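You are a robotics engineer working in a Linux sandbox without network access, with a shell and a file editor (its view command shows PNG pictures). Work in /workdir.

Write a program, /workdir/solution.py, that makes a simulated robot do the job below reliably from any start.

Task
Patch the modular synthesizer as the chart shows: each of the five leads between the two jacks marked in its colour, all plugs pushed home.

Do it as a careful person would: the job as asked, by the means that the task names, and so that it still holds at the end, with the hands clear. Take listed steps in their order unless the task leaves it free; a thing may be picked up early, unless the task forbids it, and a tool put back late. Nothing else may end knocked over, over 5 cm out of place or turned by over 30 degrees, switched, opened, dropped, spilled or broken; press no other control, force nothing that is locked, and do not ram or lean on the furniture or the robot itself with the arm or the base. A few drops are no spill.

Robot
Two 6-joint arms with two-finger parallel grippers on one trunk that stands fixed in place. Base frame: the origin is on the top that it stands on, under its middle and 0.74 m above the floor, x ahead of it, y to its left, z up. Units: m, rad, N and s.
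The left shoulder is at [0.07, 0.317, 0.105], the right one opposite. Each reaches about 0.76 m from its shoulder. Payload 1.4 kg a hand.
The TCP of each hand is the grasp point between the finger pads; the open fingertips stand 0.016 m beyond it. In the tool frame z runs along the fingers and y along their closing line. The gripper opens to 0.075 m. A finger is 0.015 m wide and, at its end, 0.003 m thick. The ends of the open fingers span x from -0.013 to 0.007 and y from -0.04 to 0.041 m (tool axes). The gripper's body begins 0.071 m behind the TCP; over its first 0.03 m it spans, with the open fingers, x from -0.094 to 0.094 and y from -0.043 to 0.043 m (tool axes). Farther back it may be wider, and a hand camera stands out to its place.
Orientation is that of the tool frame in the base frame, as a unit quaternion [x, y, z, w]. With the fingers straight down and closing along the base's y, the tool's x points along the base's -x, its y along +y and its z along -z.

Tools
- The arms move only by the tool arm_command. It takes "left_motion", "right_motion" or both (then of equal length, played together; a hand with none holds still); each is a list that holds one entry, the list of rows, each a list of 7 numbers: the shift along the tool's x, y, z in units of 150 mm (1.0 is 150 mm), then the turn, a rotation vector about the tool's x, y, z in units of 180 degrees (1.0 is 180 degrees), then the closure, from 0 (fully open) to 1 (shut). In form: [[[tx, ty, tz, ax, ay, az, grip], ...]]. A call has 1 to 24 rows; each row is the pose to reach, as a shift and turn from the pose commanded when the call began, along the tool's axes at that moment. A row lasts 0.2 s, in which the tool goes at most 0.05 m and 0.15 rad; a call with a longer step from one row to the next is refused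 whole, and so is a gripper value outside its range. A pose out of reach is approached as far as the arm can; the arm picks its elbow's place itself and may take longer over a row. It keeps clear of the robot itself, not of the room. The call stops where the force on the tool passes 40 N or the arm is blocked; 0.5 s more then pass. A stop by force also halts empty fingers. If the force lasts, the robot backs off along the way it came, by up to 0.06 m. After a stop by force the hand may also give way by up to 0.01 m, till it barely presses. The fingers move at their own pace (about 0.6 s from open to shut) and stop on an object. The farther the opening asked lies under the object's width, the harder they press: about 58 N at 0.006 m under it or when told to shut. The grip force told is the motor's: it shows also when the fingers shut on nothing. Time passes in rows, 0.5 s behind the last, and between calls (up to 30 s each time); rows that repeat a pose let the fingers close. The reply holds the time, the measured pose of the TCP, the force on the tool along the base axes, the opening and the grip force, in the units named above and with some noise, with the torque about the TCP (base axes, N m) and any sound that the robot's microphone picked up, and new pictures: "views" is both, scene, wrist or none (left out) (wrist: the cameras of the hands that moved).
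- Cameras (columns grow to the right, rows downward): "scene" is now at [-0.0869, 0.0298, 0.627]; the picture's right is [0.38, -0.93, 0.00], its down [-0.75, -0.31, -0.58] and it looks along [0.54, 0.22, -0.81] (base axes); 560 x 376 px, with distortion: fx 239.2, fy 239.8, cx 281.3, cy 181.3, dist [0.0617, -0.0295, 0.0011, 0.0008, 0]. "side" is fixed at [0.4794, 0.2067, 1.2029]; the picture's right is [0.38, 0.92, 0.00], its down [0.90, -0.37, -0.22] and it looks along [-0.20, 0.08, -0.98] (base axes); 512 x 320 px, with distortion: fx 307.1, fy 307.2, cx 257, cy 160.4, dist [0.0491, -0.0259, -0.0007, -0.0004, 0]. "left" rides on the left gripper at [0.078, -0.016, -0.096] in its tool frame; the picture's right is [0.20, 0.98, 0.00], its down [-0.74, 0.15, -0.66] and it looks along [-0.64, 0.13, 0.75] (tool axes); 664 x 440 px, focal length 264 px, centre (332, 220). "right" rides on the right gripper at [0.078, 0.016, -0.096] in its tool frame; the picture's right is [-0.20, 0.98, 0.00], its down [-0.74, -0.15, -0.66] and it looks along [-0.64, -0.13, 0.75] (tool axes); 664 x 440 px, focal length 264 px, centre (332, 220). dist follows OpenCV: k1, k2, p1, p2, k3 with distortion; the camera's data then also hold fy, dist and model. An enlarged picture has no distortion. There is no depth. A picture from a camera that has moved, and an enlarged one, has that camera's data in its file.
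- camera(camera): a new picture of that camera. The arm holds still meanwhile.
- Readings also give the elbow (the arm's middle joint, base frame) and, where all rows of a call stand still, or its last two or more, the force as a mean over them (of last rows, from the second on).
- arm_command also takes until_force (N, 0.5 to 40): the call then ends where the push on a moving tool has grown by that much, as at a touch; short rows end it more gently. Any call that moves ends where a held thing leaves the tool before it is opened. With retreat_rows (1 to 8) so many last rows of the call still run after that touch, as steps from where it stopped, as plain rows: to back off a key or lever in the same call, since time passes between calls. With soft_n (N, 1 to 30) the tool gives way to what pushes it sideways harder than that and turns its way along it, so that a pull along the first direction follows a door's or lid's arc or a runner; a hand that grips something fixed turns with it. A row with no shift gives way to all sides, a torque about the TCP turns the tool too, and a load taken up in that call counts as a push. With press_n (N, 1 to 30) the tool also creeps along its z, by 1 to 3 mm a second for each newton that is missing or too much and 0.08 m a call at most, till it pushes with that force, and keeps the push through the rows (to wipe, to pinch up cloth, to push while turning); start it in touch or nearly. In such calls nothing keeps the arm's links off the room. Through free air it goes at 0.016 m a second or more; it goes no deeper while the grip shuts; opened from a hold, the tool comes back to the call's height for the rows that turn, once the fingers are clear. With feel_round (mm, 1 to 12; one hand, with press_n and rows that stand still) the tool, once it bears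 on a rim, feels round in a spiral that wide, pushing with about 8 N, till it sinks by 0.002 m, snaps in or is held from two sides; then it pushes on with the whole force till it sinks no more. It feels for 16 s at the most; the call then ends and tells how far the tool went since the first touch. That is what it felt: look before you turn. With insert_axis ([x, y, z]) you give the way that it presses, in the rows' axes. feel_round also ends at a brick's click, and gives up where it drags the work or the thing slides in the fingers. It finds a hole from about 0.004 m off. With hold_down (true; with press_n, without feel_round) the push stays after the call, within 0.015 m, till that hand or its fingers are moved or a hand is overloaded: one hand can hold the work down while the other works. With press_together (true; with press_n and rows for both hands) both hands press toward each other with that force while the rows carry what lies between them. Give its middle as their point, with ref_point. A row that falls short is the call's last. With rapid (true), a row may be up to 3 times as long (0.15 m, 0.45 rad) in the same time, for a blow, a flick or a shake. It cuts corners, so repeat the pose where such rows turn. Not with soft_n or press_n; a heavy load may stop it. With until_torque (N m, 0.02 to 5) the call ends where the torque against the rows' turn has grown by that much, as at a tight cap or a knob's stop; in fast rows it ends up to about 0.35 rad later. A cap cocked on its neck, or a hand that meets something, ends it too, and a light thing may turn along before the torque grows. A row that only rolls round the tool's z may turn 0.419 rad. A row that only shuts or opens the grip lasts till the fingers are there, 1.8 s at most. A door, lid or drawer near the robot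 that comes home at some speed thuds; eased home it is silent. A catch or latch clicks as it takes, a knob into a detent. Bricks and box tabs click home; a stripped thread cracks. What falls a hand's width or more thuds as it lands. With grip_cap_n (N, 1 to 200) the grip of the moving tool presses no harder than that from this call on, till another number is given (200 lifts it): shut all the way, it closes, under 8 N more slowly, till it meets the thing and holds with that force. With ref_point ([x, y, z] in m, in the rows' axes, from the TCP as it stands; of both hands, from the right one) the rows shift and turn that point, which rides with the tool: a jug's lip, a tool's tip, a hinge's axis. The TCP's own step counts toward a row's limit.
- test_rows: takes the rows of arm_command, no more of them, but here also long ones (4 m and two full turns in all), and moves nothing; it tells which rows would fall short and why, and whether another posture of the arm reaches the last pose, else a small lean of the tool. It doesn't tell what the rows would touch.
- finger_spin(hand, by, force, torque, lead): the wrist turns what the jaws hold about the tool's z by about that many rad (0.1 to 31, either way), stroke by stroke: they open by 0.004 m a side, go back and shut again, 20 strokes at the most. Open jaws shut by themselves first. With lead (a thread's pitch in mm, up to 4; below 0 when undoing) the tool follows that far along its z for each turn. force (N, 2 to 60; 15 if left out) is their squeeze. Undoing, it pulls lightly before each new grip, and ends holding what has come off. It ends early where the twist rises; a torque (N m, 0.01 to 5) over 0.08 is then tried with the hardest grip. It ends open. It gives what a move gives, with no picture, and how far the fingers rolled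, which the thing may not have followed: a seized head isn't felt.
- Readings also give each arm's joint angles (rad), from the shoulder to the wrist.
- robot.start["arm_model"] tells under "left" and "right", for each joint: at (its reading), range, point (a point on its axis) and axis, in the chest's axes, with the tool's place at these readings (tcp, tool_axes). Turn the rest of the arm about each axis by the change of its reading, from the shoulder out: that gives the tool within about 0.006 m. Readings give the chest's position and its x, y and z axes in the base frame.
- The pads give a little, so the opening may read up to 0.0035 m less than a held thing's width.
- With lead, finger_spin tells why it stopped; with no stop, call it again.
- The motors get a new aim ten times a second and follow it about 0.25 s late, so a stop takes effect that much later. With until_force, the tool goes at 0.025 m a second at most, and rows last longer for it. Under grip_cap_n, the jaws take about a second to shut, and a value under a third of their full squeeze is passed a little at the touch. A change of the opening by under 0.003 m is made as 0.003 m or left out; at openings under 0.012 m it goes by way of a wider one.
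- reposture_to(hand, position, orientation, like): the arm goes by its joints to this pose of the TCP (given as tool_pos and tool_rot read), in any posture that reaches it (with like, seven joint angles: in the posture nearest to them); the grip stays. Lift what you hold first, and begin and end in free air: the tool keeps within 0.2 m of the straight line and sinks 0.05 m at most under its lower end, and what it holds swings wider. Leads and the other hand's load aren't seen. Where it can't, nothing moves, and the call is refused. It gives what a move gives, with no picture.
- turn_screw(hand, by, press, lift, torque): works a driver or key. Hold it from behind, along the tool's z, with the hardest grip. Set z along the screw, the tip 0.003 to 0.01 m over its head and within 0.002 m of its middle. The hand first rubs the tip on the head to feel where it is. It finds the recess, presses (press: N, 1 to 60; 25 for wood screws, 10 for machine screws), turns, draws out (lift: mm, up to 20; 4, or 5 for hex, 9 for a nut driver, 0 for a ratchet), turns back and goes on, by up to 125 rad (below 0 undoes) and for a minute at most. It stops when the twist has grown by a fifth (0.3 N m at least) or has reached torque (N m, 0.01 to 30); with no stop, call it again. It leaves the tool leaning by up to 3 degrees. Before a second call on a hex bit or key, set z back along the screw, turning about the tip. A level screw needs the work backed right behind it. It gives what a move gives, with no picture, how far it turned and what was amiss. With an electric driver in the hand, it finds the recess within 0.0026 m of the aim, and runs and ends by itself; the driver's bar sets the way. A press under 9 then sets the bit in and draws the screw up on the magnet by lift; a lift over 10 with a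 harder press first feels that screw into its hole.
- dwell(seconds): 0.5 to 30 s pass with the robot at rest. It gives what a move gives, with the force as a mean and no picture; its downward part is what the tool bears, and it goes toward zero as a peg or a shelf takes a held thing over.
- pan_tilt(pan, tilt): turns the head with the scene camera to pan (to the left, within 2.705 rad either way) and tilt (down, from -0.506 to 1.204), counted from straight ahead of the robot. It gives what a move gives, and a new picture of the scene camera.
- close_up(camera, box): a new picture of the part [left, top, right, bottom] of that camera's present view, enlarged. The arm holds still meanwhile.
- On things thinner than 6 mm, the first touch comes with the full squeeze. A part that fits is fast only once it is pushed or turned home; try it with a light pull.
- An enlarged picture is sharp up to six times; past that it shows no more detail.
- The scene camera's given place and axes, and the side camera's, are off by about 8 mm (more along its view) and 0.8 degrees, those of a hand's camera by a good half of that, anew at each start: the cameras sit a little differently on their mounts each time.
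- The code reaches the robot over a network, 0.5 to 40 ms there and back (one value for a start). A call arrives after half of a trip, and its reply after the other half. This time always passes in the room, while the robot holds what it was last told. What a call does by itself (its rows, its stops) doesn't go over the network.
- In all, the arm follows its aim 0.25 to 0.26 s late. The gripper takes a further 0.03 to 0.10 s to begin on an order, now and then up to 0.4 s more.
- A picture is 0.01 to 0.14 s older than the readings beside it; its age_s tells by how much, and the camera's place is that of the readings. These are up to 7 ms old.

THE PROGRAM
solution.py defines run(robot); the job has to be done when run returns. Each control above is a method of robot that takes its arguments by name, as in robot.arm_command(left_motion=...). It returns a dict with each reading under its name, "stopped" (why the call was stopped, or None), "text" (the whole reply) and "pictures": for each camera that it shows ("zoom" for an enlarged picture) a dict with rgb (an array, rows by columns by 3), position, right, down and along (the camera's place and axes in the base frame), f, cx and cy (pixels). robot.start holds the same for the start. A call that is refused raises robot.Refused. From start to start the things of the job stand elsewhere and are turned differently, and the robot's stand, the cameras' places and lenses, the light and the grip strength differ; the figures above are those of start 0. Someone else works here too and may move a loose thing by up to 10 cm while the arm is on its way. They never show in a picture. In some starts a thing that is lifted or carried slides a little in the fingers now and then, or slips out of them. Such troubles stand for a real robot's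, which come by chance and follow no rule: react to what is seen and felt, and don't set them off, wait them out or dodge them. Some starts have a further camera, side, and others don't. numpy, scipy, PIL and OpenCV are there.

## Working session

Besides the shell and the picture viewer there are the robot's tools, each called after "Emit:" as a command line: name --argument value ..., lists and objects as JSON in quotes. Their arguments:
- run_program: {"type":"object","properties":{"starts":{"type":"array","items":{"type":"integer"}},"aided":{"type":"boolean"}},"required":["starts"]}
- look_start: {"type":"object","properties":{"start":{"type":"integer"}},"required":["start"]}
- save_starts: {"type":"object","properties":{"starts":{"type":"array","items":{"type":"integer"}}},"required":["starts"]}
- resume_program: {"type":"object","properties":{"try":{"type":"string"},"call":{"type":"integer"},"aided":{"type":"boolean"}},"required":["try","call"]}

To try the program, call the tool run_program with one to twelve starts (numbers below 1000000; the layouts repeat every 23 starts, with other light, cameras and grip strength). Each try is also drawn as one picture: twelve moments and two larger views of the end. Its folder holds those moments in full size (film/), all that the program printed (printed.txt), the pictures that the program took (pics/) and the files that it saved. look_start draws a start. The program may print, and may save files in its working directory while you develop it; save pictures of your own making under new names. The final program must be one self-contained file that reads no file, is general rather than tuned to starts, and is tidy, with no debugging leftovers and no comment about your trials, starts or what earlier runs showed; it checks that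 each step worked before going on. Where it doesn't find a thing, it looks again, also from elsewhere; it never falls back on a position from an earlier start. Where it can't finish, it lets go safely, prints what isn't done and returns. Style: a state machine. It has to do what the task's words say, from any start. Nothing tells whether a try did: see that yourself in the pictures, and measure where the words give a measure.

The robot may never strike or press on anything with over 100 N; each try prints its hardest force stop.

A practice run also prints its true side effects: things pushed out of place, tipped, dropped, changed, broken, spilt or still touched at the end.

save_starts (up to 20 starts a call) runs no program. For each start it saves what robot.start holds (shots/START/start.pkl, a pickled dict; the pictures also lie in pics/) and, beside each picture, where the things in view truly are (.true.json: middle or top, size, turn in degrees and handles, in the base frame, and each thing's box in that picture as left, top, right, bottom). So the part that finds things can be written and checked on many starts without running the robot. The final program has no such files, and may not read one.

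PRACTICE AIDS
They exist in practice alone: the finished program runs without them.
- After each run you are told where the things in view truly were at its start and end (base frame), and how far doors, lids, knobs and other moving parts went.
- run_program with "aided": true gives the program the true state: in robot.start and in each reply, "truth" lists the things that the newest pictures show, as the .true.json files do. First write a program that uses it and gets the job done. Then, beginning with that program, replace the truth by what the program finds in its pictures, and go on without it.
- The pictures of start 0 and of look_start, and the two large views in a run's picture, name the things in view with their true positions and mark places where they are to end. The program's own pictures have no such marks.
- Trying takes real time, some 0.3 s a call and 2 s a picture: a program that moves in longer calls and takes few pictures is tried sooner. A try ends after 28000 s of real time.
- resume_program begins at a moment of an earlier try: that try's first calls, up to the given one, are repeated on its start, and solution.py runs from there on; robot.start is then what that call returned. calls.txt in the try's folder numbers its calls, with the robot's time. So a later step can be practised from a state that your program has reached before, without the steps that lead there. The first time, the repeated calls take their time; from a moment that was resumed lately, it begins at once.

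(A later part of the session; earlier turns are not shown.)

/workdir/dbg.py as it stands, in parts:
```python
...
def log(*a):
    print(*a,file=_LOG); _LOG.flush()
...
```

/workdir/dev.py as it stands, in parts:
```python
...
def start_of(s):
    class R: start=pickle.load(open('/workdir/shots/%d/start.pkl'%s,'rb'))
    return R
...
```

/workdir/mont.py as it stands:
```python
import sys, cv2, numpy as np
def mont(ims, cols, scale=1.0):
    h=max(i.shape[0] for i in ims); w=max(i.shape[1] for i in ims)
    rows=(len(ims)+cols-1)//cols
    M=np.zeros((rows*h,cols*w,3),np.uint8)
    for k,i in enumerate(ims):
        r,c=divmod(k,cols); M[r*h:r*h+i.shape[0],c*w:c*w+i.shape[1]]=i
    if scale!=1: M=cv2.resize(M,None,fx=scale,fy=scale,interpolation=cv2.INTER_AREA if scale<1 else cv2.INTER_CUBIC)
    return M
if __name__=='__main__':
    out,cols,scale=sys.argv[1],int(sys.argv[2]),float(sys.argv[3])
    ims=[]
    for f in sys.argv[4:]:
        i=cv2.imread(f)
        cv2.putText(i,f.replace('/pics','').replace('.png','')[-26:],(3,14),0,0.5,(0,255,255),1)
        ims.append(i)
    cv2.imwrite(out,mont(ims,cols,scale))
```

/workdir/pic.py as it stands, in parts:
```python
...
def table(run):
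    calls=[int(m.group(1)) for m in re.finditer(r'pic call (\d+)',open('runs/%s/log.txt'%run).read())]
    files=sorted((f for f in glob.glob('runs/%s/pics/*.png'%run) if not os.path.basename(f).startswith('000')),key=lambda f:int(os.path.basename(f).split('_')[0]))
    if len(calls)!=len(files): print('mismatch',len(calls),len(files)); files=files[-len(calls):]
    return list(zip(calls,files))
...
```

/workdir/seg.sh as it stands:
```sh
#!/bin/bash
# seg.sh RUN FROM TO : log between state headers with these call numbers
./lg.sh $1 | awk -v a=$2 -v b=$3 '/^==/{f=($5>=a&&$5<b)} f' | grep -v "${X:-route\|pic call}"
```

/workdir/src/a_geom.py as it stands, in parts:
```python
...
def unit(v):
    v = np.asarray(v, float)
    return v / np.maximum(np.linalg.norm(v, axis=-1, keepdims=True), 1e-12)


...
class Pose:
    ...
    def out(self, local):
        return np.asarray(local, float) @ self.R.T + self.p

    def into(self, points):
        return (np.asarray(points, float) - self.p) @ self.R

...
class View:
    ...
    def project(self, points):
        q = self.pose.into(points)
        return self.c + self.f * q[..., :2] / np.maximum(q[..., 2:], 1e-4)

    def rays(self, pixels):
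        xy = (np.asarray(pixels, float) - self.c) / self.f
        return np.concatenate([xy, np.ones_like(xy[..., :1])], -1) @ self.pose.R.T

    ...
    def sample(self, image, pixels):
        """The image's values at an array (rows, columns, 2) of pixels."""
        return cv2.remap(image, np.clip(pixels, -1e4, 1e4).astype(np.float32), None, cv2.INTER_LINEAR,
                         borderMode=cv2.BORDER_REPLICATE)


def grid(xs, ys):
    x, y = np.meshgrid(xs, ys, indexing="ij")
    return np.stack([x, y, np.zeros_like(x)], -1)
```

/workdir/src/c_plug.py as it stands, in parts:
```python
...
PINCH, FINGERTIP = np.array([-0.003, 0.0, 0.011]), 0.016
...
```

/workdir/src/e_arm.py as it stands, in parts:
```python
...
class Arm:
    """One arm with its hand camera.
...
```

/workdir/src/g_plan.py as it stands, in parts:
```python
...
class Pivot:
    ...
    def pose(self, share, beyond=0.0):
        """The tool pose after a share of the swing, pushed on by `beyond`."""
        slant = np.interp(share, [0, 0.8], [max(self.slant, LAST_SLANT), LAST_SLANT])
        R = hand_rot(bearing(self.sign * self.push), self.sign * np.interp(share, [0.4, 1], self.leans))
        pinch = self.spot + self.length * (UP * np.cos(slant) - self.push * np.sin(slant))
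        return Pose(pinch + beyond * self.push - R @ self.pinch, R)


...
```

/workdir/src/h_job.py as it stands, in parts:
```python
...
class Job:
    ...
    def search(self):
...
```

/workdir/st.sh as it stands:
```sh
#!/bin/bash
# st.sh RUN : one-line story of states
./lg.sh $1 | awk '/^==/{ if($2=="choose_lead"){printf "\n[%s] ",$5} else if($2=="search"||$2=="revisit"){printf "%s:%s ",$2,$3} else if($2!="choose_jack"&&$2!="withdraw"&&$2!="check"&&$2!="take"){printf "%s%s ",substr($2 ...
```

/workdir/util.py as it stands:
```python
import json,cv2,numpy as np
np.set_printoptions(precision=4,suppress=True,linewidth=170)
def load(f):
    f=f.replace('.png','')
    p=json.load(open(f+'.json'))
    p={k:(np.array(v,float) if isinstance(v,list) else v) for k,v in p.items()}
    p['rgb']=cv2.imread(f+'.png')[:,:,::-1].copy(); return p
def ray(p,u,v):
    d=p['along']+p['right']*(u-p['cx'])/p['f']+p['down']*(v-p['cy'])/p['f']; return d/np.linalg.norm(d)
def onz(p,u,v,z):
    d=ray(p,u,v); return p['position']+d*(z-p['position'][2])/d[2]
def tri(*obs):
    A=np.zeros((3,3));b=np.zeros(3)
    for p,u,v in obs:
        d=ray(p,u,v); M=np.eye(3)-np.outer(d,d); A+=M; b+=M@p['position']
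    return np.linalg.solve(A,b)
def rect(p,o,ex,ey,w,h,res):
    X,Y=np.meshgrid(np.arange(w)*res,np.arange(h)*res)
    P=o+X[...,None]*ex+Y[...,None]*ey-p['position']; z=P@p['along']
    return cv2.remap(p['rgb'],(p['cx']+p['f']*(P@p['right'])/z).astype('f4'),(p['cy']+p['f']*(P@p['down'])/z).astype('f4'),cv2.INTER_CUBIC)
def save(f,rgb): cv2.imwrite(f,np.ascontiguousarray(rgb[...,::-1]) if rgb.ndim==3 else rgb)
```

```bash
cd /workdir && cat lg.sh pic.py; ls runs | tail -5; ./st.sh 032_start4; W=200 ./seg.sh 032_start4 60 100 | cut -c1-200 | head -70
```

```text
#!/bin/bash
# lg.sh [run] : compact log
d=${1:-$(ls -dt runs/* | head -1)}; [ -d "$d" ] || d=runs/$d
sed -E 's/  +/ /g; s/\[ /[/g; s/ \]/]/g; s/([ \[-])0\./\1./g; s/ F \[[^]]*\]//; s/array\(//g; s/ ax\[[^]]*\]//g' $d/log.txt | tr -d "'" | cut -c1-${W:-150}
# pic.py cols scale RUN:call[,call..] ...  -> v/a.png with the first picture at or after each call
import sys,glob,re,cv2,os
from mont import mont
def table(run):
    calls=[int(m.group(1)) for m in re.finditer(r'pic call (\d+)',open('runs/%s/log.txt'%run).read())]
    files=sorted((f for f in glob.glob('runs/%s/pics/*.png'%run) if not os.path.basename(f).startswith('000')),key=lambda f:int(os.path.basename(f).split('_')[0]))
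    if len(calls)!=len(files): print('mismatch',len(calls),len(files)); files=files[-len(calls):]
    return list(zip(calls,files))
if __name__=='__main__':
    ims=[]
    for a in sys.argv[3:]:
        run,cs=a.split(':'); T=table(run)
        for c in cs.split(','):
            k,f=next((k,f) for k,f in T if k>=int(c)); i=cv2.imread(f); print(k,f)
            cv2.putText(i,'%s c%d'%(run[-7:],k),(3,22),0,0.8,(0,255,255),2); ims.append(i)
    cv2.imwrite('v/a.png',mont(ims,int(sys.argv[1]),float(sys.argv[2])))
030_start8
030_start9
031_start4
032_start4
032_start9
surv 
[4] search:yellow appr clos turn25 turn54 carr take61 alig ente regr regr regr regr regr regr <<too many tries to press the >> reco lift 
[110] insp 
[117] revisit:yellow regr regr pres lift 
[150] search:yellow appr clos turn189 turn208 carr take219 alig ente regr pres lift 
[251] search:purple appr clos turn268 turn298 carr take313 alig ente regr 
== take_aim yellow call 61 t77
 held yellow [-.0088 -.0031 .0059] dir4 pitch11 s0.88 tip [.001 -.0023 .0524]
 panel [.2004 .2359 .0723] [-2.2 3.9 5.8] 8
== align yellow call 63 t77
 l t78.0 p [.206 .249 .134] z [-.05 -.25 -.97] f99 err [1. -.3 .1] o .0122 58.0
 l t78.7 p [.206 .248 .132] z [-.04 -.25 -.97] f99 err [.7 -.5 .6] o .0122 57.4
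 l t79.4 p [.205 .249 .129] z [-.05 -.25 -.97] f99 err [.2 .1 1.2] o .0122 58.5
 panel [.2026 .235 .0731] [-2.5 3.8 6.] 9
 tip [-2.5 1.6 5.2] tilt [-.2 .1] k0.0
 l t80.4 p [.207 .248 .127] z [-.05 -.25 -.97] f99 err [-.5 .2 -1.2] o .0122 58.0
 panel [.2024 .2348 .0734] [-2.5 3.7 5.8] 9
 tip [-.6 .6 2.8] tilt [-.5 .2] k0.0
 l t81.3 p [.208 .248 .129] z [-.05 -.25 -.97] f99 err [.1 .4 -2.] o .0122 58.2
 panel [.2022 .2352 .0733] [-2.4 3.8 5.9] 9
 tip [.6 -.3 4.9] tilt [-.1 -.1] k0.0
== enter yellow call 71 t81
 l t83.2 p [.208 .246 .114] z [-.04 -.25 -.97] f98 err [1.3 -.8 .] o .0122 57.7
 tip [1.4 -1.6 -10.] tilt [.6 -.3] k0.0
 l t84.7 p [.207 .247 .107] z [-.04 -.25 -.97] f98 err [10.4 -3.1 6.1] o .0122 58.3
 l t85.8 p [.208 .246 .107] z [-.04 -.25 -.97] f98 err [2.9 -1. -.9] o .0122 57.4
 panel [.2035 .2363 .0732] [-2.4 3.8 5.8] 7
 tip [.6 -2. -17.2] tilt [.4 .] k0.0
== check yellow call 75 t86
 l t87.0 p [.206 .247 .108] z [-.04 -.25 -.97] f99 err [1. -.2 .2] o .0262 .1
 panel [.2035 .2363 .0728] [-2.4 3.8 5.9] 8
 standing (2, 1) rise .0165 s0.51
== regrip yellow call 77 t87
 l t88.5 p [.207 .247 .123] z [-.05 -.18 -.98] f99 err [-.2 -.8 -.5] o .0262 .0
 l t89.3 p [.208 .248 .123] z [-.05 -.18 -.98] f99 err [-.9 -.6 -.7] o .0262 .0
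 l t90.8 p [.208 .25 .124] z [-.05 -.17 -.98] f99 err [-1. 1.2 -.3] o .0011 57.7
== check yellow call 81 t91
 l t91.7 p [.208 .25 .124] z [-.05 -.17 -.98] f99 err [-1. 1.2 -.3] o .0261 .1
 panel [.2024 .2358 .0733] [-2.3 3.6 6.] 9
 standing (2, 1) rise .0168 s0.51
== regrip yellow call 83 t92
 l t93.1 p [.207 .246 .124] z [-.05 -.12 -.99] f99 err [-1. .5 -.8] o .0261 .2
 l t93.8 p [.209 .246 .124] z [-.05 -.12 -.99] f100 err [.5 -.1 -1.1] o .0261 .0
 l t95.3 p [.208 .246 .124] z [-.05 -.11 -.99] f100 err [. -.5 -.9] o .0046 57.9
== check yellow call 87 t95
 l t96.2 p [.208 .246 .125] z [-.05 -.11 -.99] f100 err [.2 -.2 -.8] o .0256 .0
 panel [.2018 .236 .0737] [-2. 3.8 6.] 8
 standing (2, 1) rise .0169 s0.50
== regrip yellow call 89 t96
 l t97.4 p [.207 .246 .125] z [-.05 -.11 -.99] f100 err [1.1 -.7 -.4] o .0256 .1
 l t98.1 p [.206 .247 .126] z [-.05 -.11 -.99] f100 err [1.1 -.3 .7] o .0256 .1
 l t99.4 p [.206 .249 .126] z [-.04 -.1 -.99] f100 err [.6 1.6 1.2] o .0012 58.0
== check yellow call 93 t99
 l t100.4 p [.206 .249 .126] z [-.05 -.1 -.99] f100 err [.4 1.2 1.1] o .0262 .1
 panel [.2016 .2358 .0736] [-2.1 3.8 6.1] 9
 standing (2, 1) rise .0163 s0.56
== regrip yellow call 95 t100
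 l t101.6 p [.206 .246 .124] z [-.05 -.11 -.99] f101 err [.1 .8 1.5] o .0262 .0
 l t102.3 p [.207 .245 .123] z [-.05 -.1 -.99] f101 err [.5 -.5 .7] o .0262 .0
 l t103.6 p [.207 .246 .123] z [-.06 -.1 -.99] f101 err [.7 . .3] o .0053 57.8
== check yellow call 99 t104
 l t104.5 p [.207 .246 .123] z [-.05 -.1 -.99] f101 err [.7 -.1 .3] o .0263 .1
 panel [.202 .2362 .0737] [-2. 3.8 6.1] 9
 standing (2, 1) rise .0162 s0.52
```

```bash
cd /workdir && python3 pic.py 2 1.0 032_start4:61,76,82,94
```

```text
62 runs/032_start4/pics/074_zoom.png
77 runs/032_start4/pics/091_left.png
83 runs/032_start4/pics/098_left.png
95 runs/032_start4/pics/112_left.png
```

View /workdir/v/a.png

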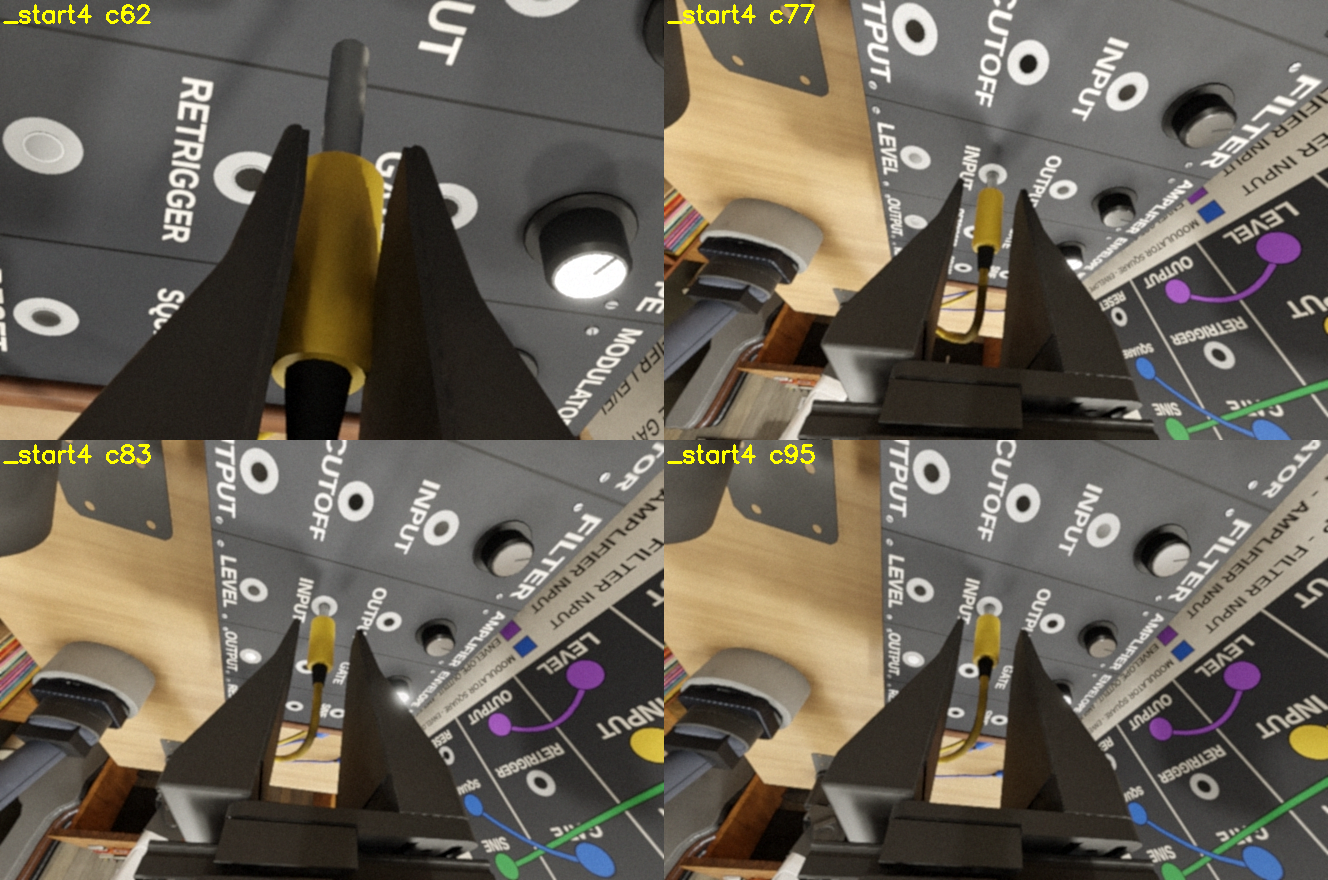

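```bash
cd /workdir && X="route" W=200 ./seg.sh 032_start4 61 150 | grep -v "^ tip\|^ panel" | cut -c1-170 | sed -n '1,200p' | grep "==\|pic call\|standing\| o \.0[01]" | cut -c1-150 | head -70
```

```text
== take_aim yellow call 61 t77
 pic call 62 close_up left (y, [.221, .218, .121], 6) (y, [.36, .008, .009], 80)
 pic call 63 camera left (y, [.221, .218, .121], 6) (y, [.36, .008, .009], 80)
== align yellow call 63 t77
 l t78.0 p [.206 .249 .134] z [-.05 -.25 -.97] f99 err [1. -.3 .1] o .0122 58.0
 l t78.7 p [.206 .248 .132] z [-.04 -.25 -.97] f99 err [.7 -.5 .6] o .0122 57.4
 l t79.4 p [.205 .249 .129] z [-.05 -.25 -.97] f99 err [.2 .1 1.2] o .0122 58.5
 pic call 67 camera left (y, [.21, .232, .111], 1) (y, [.358, .008, .009], 80)
 l t80.4 p [.207 .248 .127] z [-.05 -.25 -.97] f99 err [-.5 .2 -1.2] o .0122 58.0
 pic call 69 camera left (y, [.212, .232, .109], 1) (y, [.358, .008, .009], 80)
 l t81.3 p [.208 .248 .129] z [-.05 -.25 -.97] f99 err [.1 .4 -2.] o .0122 58.2
 pic call 71 camera left (y, [.213, .231, .111], 1) (y, [.358, .008, .009], 80)
== enter yellow call 71 t81
 l t83.2 p [.208 .246 .114] z [-.04 -.25 -.97] f98 err [1.3 -.8 .] o .0122 57.7
 l t84.7 p [.207 .247 .107] z [-.04 -.25 -.97] f98 err [10.4 -3.1 6.1] o .0122 58.3
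 l t85.8 p [.208 .246 .107] z [-.04 -.25 -.97] f98 err [2.9 -1. -.9] o .0122 57.4
 pic call 75 camera left (y, [.213, .229, .089], 1) (y, [.359, .01, .008], 81)
== check yellow call 75 t86
 pic call 77 camera left (y, [.213, .229, .089], 1) (y, [.359, .01, .008], 81)
 standing (2, 1) rise .0165 s0.51
== regrip yellow call 77 t87
 l t90.8 p [.208 .25 .124] z [-.05 -.17 -.98] f99 err [-1. 1.2 -.3] o .0011 57.7
== check yellow call 81 t91
 pic call 83 camera left (y, [.213, .229, .089], 1) (y, [.358, .01, .008], 82)
 standing (2, 1) rise .0168 s0.51
== regrip yellow call 83 t92
 l t95.3 p [.208 .246 .124] z [-.05 -.11 -.99] f100 err [. -.5 -.9] o .0046 57.9
== check yellow call 87 t95
 pic call 89 camera left (y, [.213, .229, .089], 1) (y, [.358, .01, .008], 82)
 standing (2, 1) rise .0169 s0.50
== regrip yellow call 89 t96
 l t99.4 p [.206 .249 .126] z [-.04 -.1 -.99] f100 err [.6 1.6 1.2] o .0012 58.0
== check yellow call 93 t99
 pic call 95 camera left (y, [.213, .229, .088], 1) (y, [.358, .01, .008], 82)
 standing (2, 1) rise .0163 s0.56
== regrip yellow call 95 t100
 l t103.6 p [.207 .246 .123] z [-.06 -.1 -.99] f101 err [.7 . .3] o .0053 57.8
== check yellow call 99 t104
 pic call 101 camera left (y, [.213, .229, .088], 1) (y, [.358, .01, .008], 82)
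 standing (2, 1) rise .0162 s0.52
== regrip yellow call 101 t104
 l t107.8 p [.205 .25 .124] z [-.06 -.09 -.99] f101 err [-1. 2.8 .1] o .0012 58.1
== check yellow call 105 t108
 pic call 107 camera left (y, [.213, .229, .087], 1) (y, [.358, .01, .008], 82)
 standing (2, 1) rise .0147 s0.53
== regrip yellow call 107 t109
== recover yellow call 107 t109
== lift_clear yellow call 108 t110
 pic call 110 close_up scene (y, [.213, .229, .087], 1) (y, [.358, .01, .008], 82)
== choose_lead yellow call 110 t111
== inspect yellow call 110 t111
 pic call 117 close_up scene (y, [.213, .229, .087], 1) (y, [.358, .01, .008], 82)
 standing (1, 2) rise .0000 s0.00
 standing (2, 1) rise .0121 s0.71
 standing (2, 2) rise .0000 s0.00
 standing (3, 2) rise .0000 s0.00
 standing (1, 1) rise .0000 s0.00
 standing (4, 0) rise .0000 s0.00
 standing (3, 0) rise .0000 s0.00
 standing (4, 1) rise .0000 s0.00
 standing (0, 2) rise .0000 s0.00
 standing (1, 0) rise .0000 s0.00
== choose_lead yellow call 117 t122
== revisit yellow call 117 t122
 pic call 125 camera left (y, [.213, .229, .087], 1) (y, [.358, .01, .008], 82)
== check yellow call 126 t137
 pic call 128 camera left (y, [.212, .229, .087], 1) (y, [.359, .011, .008], 82)
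 standing (2, 1) rise .0145 s0.52
== regrip yellow call 128 t139
 l t142.3 p [.214 .245 .122] z [-.05 -.02 -1.] f63 err [5. -.2 2.2] o .0056 57.9
```

```bash
cd /workdir && cat t29.py; cat dev.py
```

```text
exec(open('dev.py').read())
out={}; ims=[]
for side in ('left','right'):
  rows=[]
  for s in range(40):
    R=start_of(s); a=Arm(R,side); v=a.lens; v.pose=a.mount
    g=cv2.GaussianBlur(v.rgb.astype(np.float32).max(axis=2),(0,0),0.6); tips=[]
    for k in (-1,1):
        u=v.project([0.005,k*0.039,0.016]); root=v.project([0.0,k*0.043,-0.012]); 
        x0,y0=int(u[0])-30,int(u[1])-25; w=g[y0:y0+75,x0:x0+60]; r=(root-[x0,y0]).astype(int)
        thr=np.sqrt(np.percentile(w,10)*np.percentile(w,75)); lab,_=ndimage.label(w<thr); m=lab==lab[min(r[1],74),np.clip(r[0],0,59)]
        ys,xs=np.nonzero(m); top=ys.min(); tips.append([xs[ys<=top+1].mean()+x0,top+y0])
        if s<10 and side=='left':
            im=cv2.resize(v.rgb[y0:y0+75,x0:x0+60],None,fx=2,fy=2); cv2.circle(im,(int(2*(tips[-1][0]-x0)),int(2*top)),3,(255,0,0)); cv2.circle(im,(60,50),3,(0,255,255)); ims.append(im)
    d=v.rays(np.array(tips)); t=np.linalg.lstsq(np.c_[-d[0],d[1]],[0,0.078,0],rcond=None)[0]; mid=v.pose.p+(d[0]*t[0]+d[1]*t[1])/2
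    rows.append(mid*1e3)
  rows=np.array(rows); print(side,'median',np.median(rows,0).round(1),'mad',(1.48*np.median(abs(rows-np.median(rows,0)),0)).round(1)); print({s:tuple((rows[s]-np.median(rows,0)).round().astype(int).tolist()) for s in range(12)})
save('v/a.png',np.vstack([np.hstack(ims[:10]),np.hstack(ims[10:])]))
import glob,json,time,pickle,sys
for _f in sorted(glob.glob('/workdir/src/*.py')): exec(compile(open(_f).read(),_f,'exec'))
from util import load,save
from mont import mont
def V(f): return View(load(f))
def true_panel(c,yaw):
    R=exp_rot(UP*np.radians(yaw+90)); return Pose(np.array([c[0],c[1],PANEL_Z])+R@[-0.028,0,0],R)
def draw(v,plugs,im=None):
    im=v.rgb.copy() if im is None else im
    for p in plugs:
        fr=p.frame(v.pose.p)
        for o in (BARREL,SHAFT,BOOT):
            h=silhouette(v,fr,o,10)[3]
            cv2.polylines(im,[np.round(h*8).astype(np.int32)],True,(0,255,255),1,cv2.LINE_AA,3)
        u=v.project(p.middle); cv2.putText(im,'%.2f'%p.score,(int(u[0])+12,int(u[1])),0,0.4,(255,255,255),1)
    return im
def truth(s):
    T={}
    for f in sorted(glob.glob('/workdir/shots/%d/pics/*.true.json'%s)):
        d=json.load(open(f))
        for t in (d if isinstance(d,list) else d.get('things',d)): T[(t['name'],tuple(t['centre']))]=t
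    return list(T.values())
def start_of(s):
    class R: start=pickle.load(open('/workdir/shots/%d/start.pkl'%s,'rb'))
    return R
def panel_of(s):
    t=[t for k in range(s%23,40,23) for t in truth(k) if 'synth' in t['name']]; return true_panel(t[0]['centre'],t[0]['yaw']) if t else None
def ps(p): return None if p is None else '%s %s tilt%d dir%d pitch%.1f s%.2f'%(p.colour,p.middle.round(4),np.degrees(np.arccos(-p.axis[2])),np.degrees(bearing(p.axis)),np.degrees(pitch_in_hand(p)),p.score)
def room_of(s,panel=None):
    R=start_of(s); room=Room([Arm(R,'left'),Arm(R,'right')]); room.panel=panel or panel_of(s); room.chart=chart_frame(room.panel); return room
np.set_printoptions(precision=4,suppress=True,linewidth=200)
def snap(run,call,name='*'):
    f=sorted(glob.glob('/workdir/runs/%s/state_%s_%s.pkl'%(run,call,name)),key=__import__('os').path.getmtime)[-1]
    class U(pickle.Unpickler):
        def persistent_load(s,i): return None if i in('robot','big') else globals()[i]
    return U(open(f,'rb')).load()[0]
```

```bash
cd /workdir && sed -n 1,126p src/a_geom.py | grep -n "def \|class " ; sed -n '/^class View/,$p' src/a_geom.py; cat > t30.py <<'E'
exec(open('dev.py').read())
ims=[]
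for s,side in ((0,'left'),(4,'left'),(9,'left'),(1,'right'),(4,'right'),(7,'right')):
    R=start_of(s); a=Arm(R,side); v=a.lens; v.pose=a.mount
    u=v.project([0.005,0,0.016]).astype(int); x0,y0=u[0]-110,u[1]-40
    im=cv2.resize(v.rgb[y0:y0+110,x0:x0+220],None,fx=3,fy=3,interpolation=cv2.INTER_CUBIC)
    im=(255*(im/255.)**0.7).astype(np.uint8)
    for k in (-1,1):
        for p in ([0.007,k*0.0375,0.016],[0.007,k*0.0405,0.016],[0.007,k*0.0375,0.0],[-0.008,k*0.0375,0.016]):
            q=(v.project(p)-[x0,y0]+0.5)*3-0.5; cv2.circle(im,tuple(int(t) for t in q),2,(255,0,0),-1)
    ims.append(im); print(s,side,a.mount.p,a.opening,v.f,v.size)
save('v/a.png',np.vstack([np.hstack(ims[i:i+2]) for i in (0,2,4)]))
E
python3 t30.py
```

```text
17:def unit(v):
22:def exp_rot(v):
26:def log_rot(R):
30:def heading(angle):
34:def bearing(v):
38:def wrap(angle):
42:def hand_rot(facing, lean=0.0):
50:def turn_between(a, b):
54:def least_rot(a, b):
59:def box_distance(points, low, high):
64:def rod_distance(points, a, b):
69:class Pose:
72:    def __init__(self, p, R):
75:    def out(self, local):
78:    def into(self, points):
81:    def __mul__(self, other):
84:    def inverse(self):
87:    def shifted(self, delta):
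91:class View:
94:    def __init__(self, picture):
102:    def project(self, points):
106:    def rays(self, pixels):
110:    def on_plane(self, pixels, frame):
115:    def inside(self, pixels, margin=0):
118:    def sample(self, image, pixels):
124:def grid(xs, ys):
class View:
    """An undistorted picture with its pinhole camera."""

    def __init__(self, picture):
        self.rgb = np.ascontiguousarray(picture["rgb"])
        axes = np.column_stack([picture["right"], picture["down"], picture["along"]])
        self.pose = Pose(picture["position"], Rotation.from_matrix(axes).as_matrix())
        self.f = float(picture["f"])
        self.c = np.array([picture["cx"], picture["cy"]], float) - 0.5
        self.size = np.array(self.rgb.shape[1::-1])

    def project(self, points):
        q = self.pose.into(points)
        return self.c + self.f * q[..., :2] / np.maximum(q[..., 2:], 1e-4)

    def rays(self, pixels):
        xy = (np.asarray(pixels, float) - self.c) / self.f
        return np.concatenate([xy, np.ones_like(xy[..., :1])], -1) @ self.pose.R.T

    def on_plane(self, pixels, frame):
        """Where the pixels' rays meet the frame's xy plane, in that frame."""
        o, d = frame.into(self.pose.p), self.rays(pixels) @ frame.R
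        return o - d * o[2] / d[..., 2:]

    def inside(self, pixels, margin=0):
        return np.all((pixels >= margin) & (pixels <= self.size - 1 - margin), axis=-1)

    def sample(self, image, pixels):
        """The image's values at an array (rows, columns, 2) of pixels."""
        return cv2.remap(image, np.clip(pixels, -1e4, 1e4).astype(np.float32), None, cv2.INTER_LINEAR,
                         borderMode=cv2.BORDER_REPLICATE)


def grid(xs, ys):
    x, y = np.meshgrid(xs, ys, indexing="ij")
    return np.stack([x, y, np.zeros_like(x)], -1)
0 left [ 0.0775 -0.0164 -0.0962] 0.075 263.5 [664 440]
4 left [ 0.0779 -0.0159 -0.096 ] 0.075 263.5 [664 440]
9 left [ 0.0786 -0.0162 -0.0962] 0.0749 263.5 [664 440]
1 right [ 0.0785  0.0157 -0.0959] 0.075 263.5 [664 440]
4 right [ 0.0782  0.016  -0.0958] 0.075 263.5 [664 440]
7 right [ 0.0779  0.0166 -0.096 ] 0.0749 263.5 [664 440]
```

View /workdir/v/a.png

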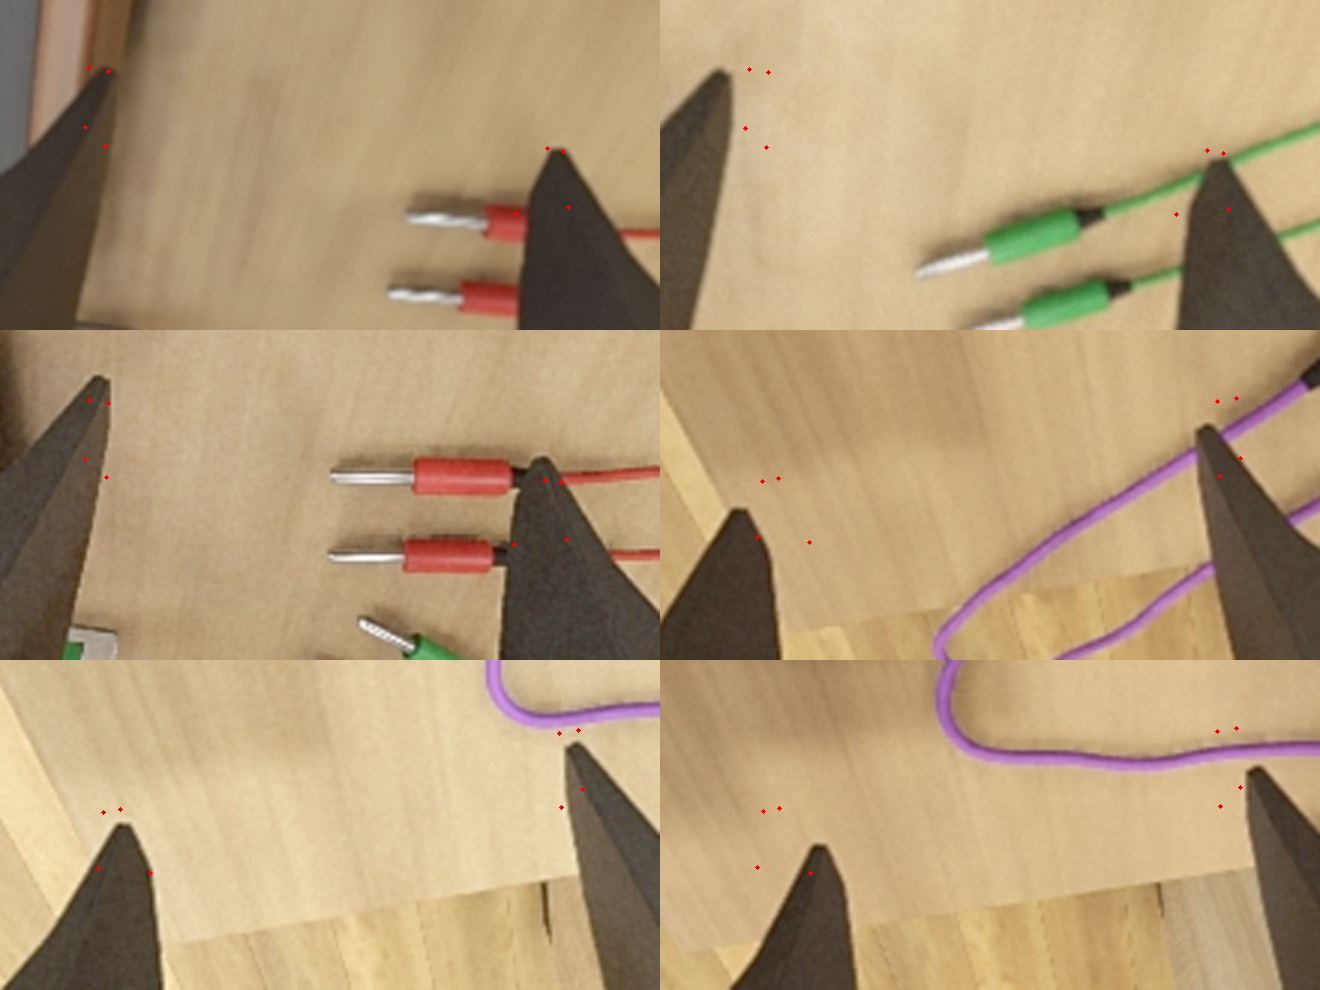

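```bash
cd /workdir && cat > t30.py <<'E'
exec(open('dev.py').read())
# silhouettes of fingertips, after triangulating the apex
import matplotlib; 
E
python3 -c "import matplotlib" ; cat > t30.py <<'E'
exec(open('dev.py').read())
res={}
for side in ('left','right'):
  rows=[];prof={-1:[],1:[]};oprof={-1:[],1:[]}
  for s in range(40):
    R=start_of(s); a=Arm(R,side); v=a.lens; v.pose=a.mount
    g=v.rgb.astype(np.float32).mean(axis=2); tips=[];masks=[]
    for k in (-1,1):
        u=v.project([0.005,k*0.039,0.016]); root=v.project([0.0,k*0.046,-0.012]); 
        x0,y0=int(u[0])-40,int(u[1])-25; w=cv2.resize(g[y0:y0+80,x0:x0+80],None,fx=4,fy=4,interpolation=cv2.INTER_CUBIC); r=(4*(root-[x0,y0])).astype(int)
        thr=(np.percentile(w,12)+np.percentile(w,70))/2; lab,_=ndimage.label(w<thr); m=lab==lab[min(r[1],319),np.clip(r[0],0,319)]
        ys,xs=np.nonzero(m); top=ys.min(); tips.append([(xs[ys<=top+4].mean()+.5)/4-.5+x0,top/4-.5+y0]); masks.append((m,x0,y0,top,m.mean()))
    if not all(0.08<m[4]<0.3 and m[3]>5 for m in masks): continue
    d=v.rays(np.array(tips)); t,e=np.linalg.lstsq(np.c_[-d[0],d[1]],[0,0.078,0],rcond=None)[:2]; mid=v.pose.p+(d[0]*t[0]+d[1]*t[1])/2
    if e[0]**.5>0.0012: continue
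    rows.append(mid*1e3)
    eye=v.pose.p-(mid-[0.006,0,0.016])
    for k,(m,x0,y0,top,_) in zip((-1,1),masks):
        P=[];O=[]
        for dy in (4,8,12,20,30,44,60,80,110,140):
            xs=np.nonzero(m[top+dy])[0]; px=[((x)/4-.5+x0,(top+dy+.5)/4-.5+y0) for x in (xs.min(),xs.max()+1)]
            inner,outer=v.rays(np.array(px if k>0 else px[::-1]))
            P.append(eye+inner*(k*0.0375-eye[1])/inner[1]); O.append(eye+outer*(0.007-eye[0])/outer[0])
        prof[k].append(P); oprof[k].append(O)
  rows=np.array(rows); print(side,len(rows),'median',np.median(rows,0).round(1),'sd',rows.std(0).round(1))
  for k in (-1,1):
    print(k,'inner',(np.median(prof[k],0)[:,[0,2]]*1e3).round(1).tolist()); print(k,'outer',(np.median(oprof[k],0)[:,[1,2]]*1e3).round(1).tolist())
E
python3 t30.py
```

```text
left 4 median [ 7.7  1.  13.4] sd [3.9 1.1 3.4]
-1 inner [[6.8, 14.0], [3.6, 18.4], [2.6, 18.9], [1.9, 18.4], [0.3, 18.4], [-2.0, 18.8], [-4.3, 18.6], [-7.1, 18.7], [-10.1, 15.5], [-12.6, 13.1]]
-1 outer [[-39.5, 13.0], [-39.7, 12.1], [-39.8, 11.1], [-40.1, 9.3], [-40.6, 7.0], [-41.1, 4.0], [-41.7, 0.7], [-42.4, -3.2], [-43.4, -8.7], [-44.7, -13.9]]
1 inner [[5.4, 15.7], [4.7, 15.6], [4.0, 15.6], [2.7, 15.6], [1.0, 15.7], [-1.3, 15.6], [-4.1, 15.5], [-6.2, 14.0], [-8.8, 10.9], [-11.7, 7.7]]
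1 outer [[39.6, 14.0], [39.8, 13.2], [39.9, 12.4], [40.2, 10.8], [40.7, 8.9], [41.0, 6.3], [41.7, 3.7], [42.2, 0.3], [43.1, -5.1], [44.2, -9.8]]
right 24 median [ 8.1  1.6 12.6] sd [ 6.7  4.6 10.2]
-1 inner [[5.4, 15.4], [4.6, 15.4], [4.1, 15.4], [2.7, 15.4], [1.1, 15.3], [-1.4, 15.3], [-4.1, 15.2], [-6.2, 13.5], [-8.9, 10.6], [-11.5, 7.6]]
-1 outer [[-39.5, 13.8], [-39.6, 13.0], [-39.8, 12.2], [-40.0, 10.6], [-40.4, 8.8], [-40.9, 6.2], [-41.4, 3.4], [-42.0, -0.0], [-42.9, -4.9], [-43.8, -9.5]]
1 inner [[7.0, 13.9], [4.1, 18.0], [3.0, 18.8], [1.8, 18.7], [0.4, 18.6], [-2.0, 18.8], [-4.4, 18.8], [-7.1, 17.9], [-10.4, 15.8], [-12.9, 13.0]]
1 outer [[39.5, 13.3], [39.6, 12.4], [39.8, 11.5], [40.2, 9.6], [40.6, 7.3], [41.0, 4.2], [41.7, 1.1], [42.4, -2.7], [43.3, -7.9], [44.4, -13.1]]Traceback (most recent call last):
  File "<string>", line 1, in <module>
    import matplotlib
ModuleNotFoundError: No module named 'matplotlib'
```

```bash
cd /workdir && cat > t30.py <<'E'
exec(open('dev.py').read())
FINGER_END = np.array([(-0.012, -0.0003, 0.0075), (-0.005, -0.0003, 0.0155), (0.0062, -0.0003, 0.0155), (0.0065, 0.0021, 0.0155), (0.007, 0.0048, 0.0)])
def fingers_offset(view, opening):
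    millimetre = view.f * 0.001 / view.pose.into(PINCH)[2]
    light = np.log(cv2.GaussianBlur(view.rgb.astype(np.float32).mean(axis=2), (0, 0), 0.4 * millimetre) + 25)
    slopes = np.dstack(np.gradient(light)[::-1]) * millimetre
    shifts = millimetre * grid(*[np.arange(-12, 12, 0.15)] * 2).reshape(-1, 3)[:, :2]
    ends, rays, sc = [], [], []
    for side in (-1, 1):
        corners = (FINGER_END + [0, opening / 2, 0]) * [1, side, 1]
        pixels = view.project(corners)
        spots = np.linspace(pixels[:-1], pixels[1:], 13)[1::2].reshape(-1, 2)
        normals = np.tile(side * unit(np.diff(pixels, axis=0)) @ [[0, -1], [1, 0]], (6, 1))
        slope = view.sample(slopes, shifts[:, None] + spots)
        match = np.mean(np.sum(slope * normals, axis=2) / (np.linalg.norm(slope, axis=2) + 0.15), axis=1)
        ends.append(corners[2]); rays.append(view.rays(pixels[2] + shifts[match.argmax()])); sc.append(match.max())
        view.dbg.append(pixels+shifts[match.argmax()])
    lengths, miss = np.linalg.lstsq(np.c_[-rays[0], rays[1]], ends[1] - ends[0], rcond=None)[:2]
    return view.pose.p + (lengths @ rays - ends[0] - ends[1]) / 2, min(sc), miss[0]**.5
if __name__=='__main__':
  ims=[]
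  for side in ('left','right'):
    rows={}
    for s in range(40):
        R=start_of(s); a=Arm(R,side); v=a.lens; v.pose=a.mount; v.dbg=[]
        d,sc,m=fingers_offset(v,a.opening); rows[s]=np.r_[d*1e3,sc,m*1e3]
        if s<3:
            u=v.project([0.005,0,0.016]).astype(int); x0,y0=u[0]-110,u[1]-40
            im=cv2.resize(v.rgb[y0:y0+110,x0:x0+220],None,fx=3,fy=3,interpolation=cv2.INTER_CUBIC)
            for p in v.dbg: cv2.polylines(im,[np.round((p-[x0,y0]+.5)*3-.5).astype(np.int32)],False,(0,255,255))
            ims.append(im)
    A=np.array(list(rows.values())); ok=(A[:,3]>0.5)&(A[:,4]<0.6)
    print(side,ok.sum(),'mean',A[ok].mean(0).round(2),'sd',A[ok].std(0).round(2))
    print({s:r.round(1).tolist() for s,r in rows.items() if s<12 or not ok[s]})
  save('v/a.png',np.vstack([np.hstack(ims[i:i+2]) for i in (0,2,4)]))
E
time python3 t30.py
```

```text
left 33 mean [ 0.48  0.39 -2.39  0.74  0.25] sd [4.7  2.62 4.49 0.07 0.17]
{0: [1.1, 1.0, 0.4, 0.6, 0.3], 1: [5.4, -0.5, -7.0, 0.8, 0.1], 2: [2.5, 2.4, -2.3, 0.8, 0.0], 3: [6.2, -0.3, -5.3, 0.8, 0.2], 4: [6.3, -3.6, -10.3, 0.8, 0.1], 5: [-1.5, 0.6, 1.9, 0.6, 0.6], 6: [2.0, -5.6, -6.6, 0.8, 0.5], 7: [-3.1, 0.1, 4.4, 0.8, 0.2], 8: [-9.0, -3.3, 5.4, 0.7, 0.2], 9: [2.3, -1.2, 5.4, 0.6, 0.2], 10: [-7.9, -0.1, 1.8, 0.8, 0.9], 11: [6.1, 3.1, -2.8, 0.7, 0.3], 12: [0.2, -2.2, -5.8, 0.7, 0.6], 24: [-3.3, -0.5, 1.9, 0.8, 0.6], 28: [3.5, -2.3, -8.5, 0.3, 2.6], 33: [6.7, 3.4, -6.1, 0.8, 0.6], 34: [8.9, 0.1, -1.2, 0.7, 0.7], 35: [-8.7, 4.7, 1.4, 0.7, 0.7]}
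right 30 mean [ 1.59  0.14 -2.    0.78  0.25] sd [2.99 3.11 4.35 0.03 0.15]
{0: [-8.1, 2.2, 5.6, 0.8, 0.8], 1: [1.1, -4.3, -6.8, 0.8, 0.2], 2: [1.4, 3.2, -5.1, 0.8, 0.4], 3: [3.0, 1.3, -1.9, 0.8, 0.0], 4: [-1.0, 0.9, -1.1, 0.8, 0.7], 5: [1.1, -0.4, 1.3, 0.8, 0.5], 6: [-1.3, 0.3, 0.2, 0.8, 0.8], 7: [-7.9, 4.8, 0.3, 0.8, 1.0], 8: [4.5, 1.6, -6.9, 0.8, 0.3], 9: [6.5, 0.1, -4.8, 0.8, 0.3], 10: [-3.6, -2.2, 2.8, 0.7, 0.9], 11: [2.0, -5.2, -5.3, 0.8, 0.4], 17: [-2.7, -2.1, 4.2, 0.7, 0.7], 18: [-5.6, 1.2, 2.1, 0.7, 0.9], 19: [2.8, 5.1, -9.7, 0.6, 2.9], 23: [1.6, -0.8, -9.6, 0.8, 1.0], 38: [-3.0, 1.4, 2.1, 0.8, 0.7]}
real	0m6.372s
user	0m6.438s
sys	0m0.377s
```

View /workdir/v/a.png

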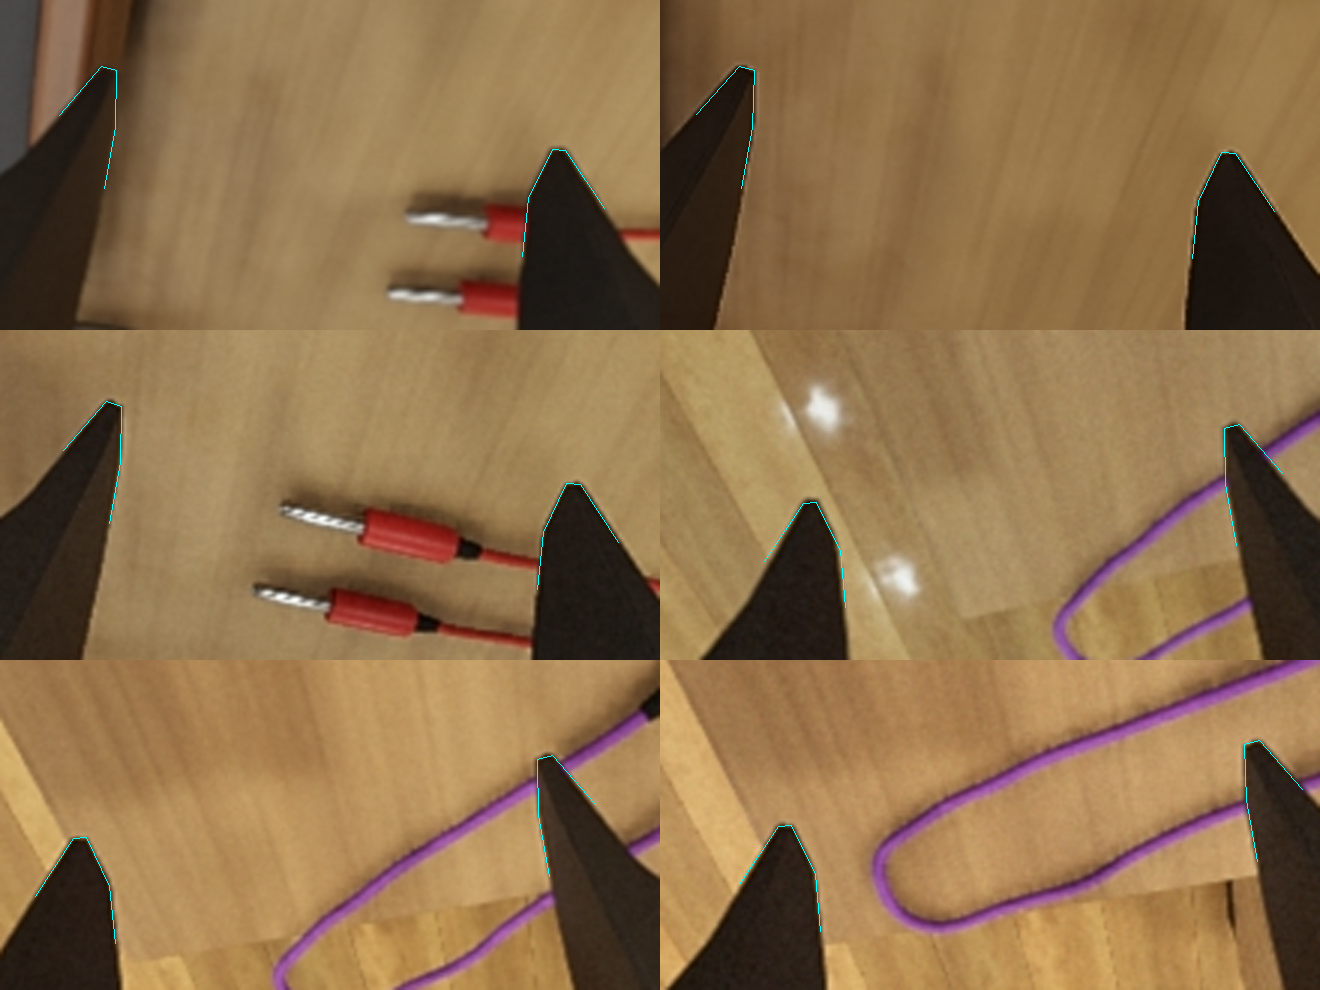

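```bash
cd /workdir && cat > t31.py <<'E'
__name__='x'; exec(open('t30.py').read())
import re
from pic import table
for run in sorted(glob.glob('runs/030_start*')):
    run=run[5:]; s=int(run.split('start')[1]); T=dict(table(run)); R=start_of(s); arms={k:Arm(R,k) for k in ('left','right')}
    state=None; out={'left':[],'right':[]}; o={}
    for l in open('runs/%s/log.txt'%run):
        if l.startswith('=='): state=l.split()[1]; first=True
        m=re.match(r'\s+([lr]) .* o ([\d.]+) ',l)
        if m: o[m.group(1)]=float(m.group(2))
        m=re.search(r'pic call (\d+) close_up (left|right)',l)
        if m and state=='approach' and first and len(out[m.group(2)])<8:
            first=False; side=m.group(2); v=V(T[int(m.group(1))]); v.pose=arms[side].mount; v.dbg=[]
            d,sc,mi=fingers_offset(v,o[side[0]]); out[side].append(np.r_[d*1e3,sc,mi*1e3])
    for side,a in arms.items():
        v=a.lens; v.pose=a.mount; v.dbg=[]; d,sc,mi=fingers_offset(v,a.opening); A=np.array(out[side])
        if len(A): ok=A[:,3]>0.55; print(s,side,'start',(d*1e3).round(1),'hover',np.median(A[ok,:3],0).round(1),'sd',A[ok,:3].std(0).round(1),'sc',A[:,3].round(1),'miss',A[:,4].round(1))
E
python3 t31.py 2>&1 | grep -v mismatch
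```

```text
1 left start [ 5.4 -0.5 -7. ] hover [ 6.5 -0.8 -8.7] sd [0.3 0.1 0.5] sc [0.8 0.7 0.8 0.5 0.7 0.4 0.8 0.8] miss [0.  0.1 0.1 0.2 0.1 0.1 0.1 0.1]
1 right start [ 1.1 -4.3 -6.8] hover [ 2.6 -4.  -8.8] sd [0. 0. 0.] sc [0.8] miss [0.1]
10 left start [-7.9 -0.1  1.8] hover [-6.8 -0.4  0.8] sd [0.4 0.1 0.6] sc [0.8 0.7 0.6 0.7 0.7 0.7 0.8 0.8] miss [0.5 0.4 0.4 0.7 0.4 0.3 0.4 0.4]
10 right start [-3.6 -2.2  2.8] hover [-2.5 -1.8  1.6] sd [0.2 0.  0.3] sc [0.5 0.5 0.8 0.8] miss [1.3 2.2 0.3 0.5]
11 left start [ 6.1  3.1 -2.8] hover [ 7.1  2.6 -4.3] sd [0.1 0.1 0.3] sc [0.8 0.8 0.8 0.6 0.7 0.6 0.8 0.8] miss [0.1 0.1 0.1 0.1 0.3 0.1 0.1 0.3]
11 right start [ 2.  -5.2 -5.3] hover [ 3.1 -5.  -6.8] sd [0. 0. 0.] sc [0.8] miss [0.2]
4 left start [  6.3  -3.6 -10.3] hover [  7.8  -3.8 -12.1] sd [0.2 0.1 0.4] sc [0.8 0.7 0.7 0.8 0.8 0.8 0.7 0.8] miss [0.2 0.1 0.4 0.  0.  0.  0.  0. ]
4 right start [-1.   0.9 -1.1] hover [-0.1  1.2 -2.4] sd [0.4 0.2 0.6] sc [0.6 0.6 0.6 0.5 0.5 0.5 0.5 0.6] miss [0.1 0.3 0.6 0.7 0.6 0.4 0.7 0.1]
6 left start [ 2.  -5.6 -6.6] hover [ 3.3 -5.7 -8.3] sd [0.2 0.  0.2] sc [0.8 0.7 0.4 0.8 0.8 0.8 0.8 0.8] miss [0.2 0.5 0.5 0.3 0.2 0.2 0.2 0.2]
7 left start [-3.1  0.1  4.4] hover [-2.2 -0.3  3.2] sd [0.  0.  0.1] sc [0.8 0.8 0.8] miss [0.2 0.3 0.2]
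7 right start [-7.9  4.8  0.3] hover [-7.1  5.  -0.5] sd [0. 0. 0.] sc [0.7] miss [0.6]
8 left start [-9.  -3.3  5.4] hover [-7.7 -3.6  4. ] sd [1.  0.  0.5] sc [0.6 0.7 0.8 0.7 0.7 0.7 0.7 0.7] miss [3.5 0.3 0.1 0.3 0.  0.3 0.3 0.3]
9 left start [ 2.3 -1.2  5.4] hover [ 3.5 -1.4  3.5] sd [0.2 0.1 0.4] sc [0.7 0.7 0.8 0.8 0.8 0.8 0.8 0.7] miss [0.1 0.2 0.2 0.2 0.3 0.1 0.1 0.3]
9 right start [ 6.5  0.1 -4.8] hover [ 7.5  0.6 -6.5] sd [0. 0. 0.] sc [0.8] miss [0.]
```

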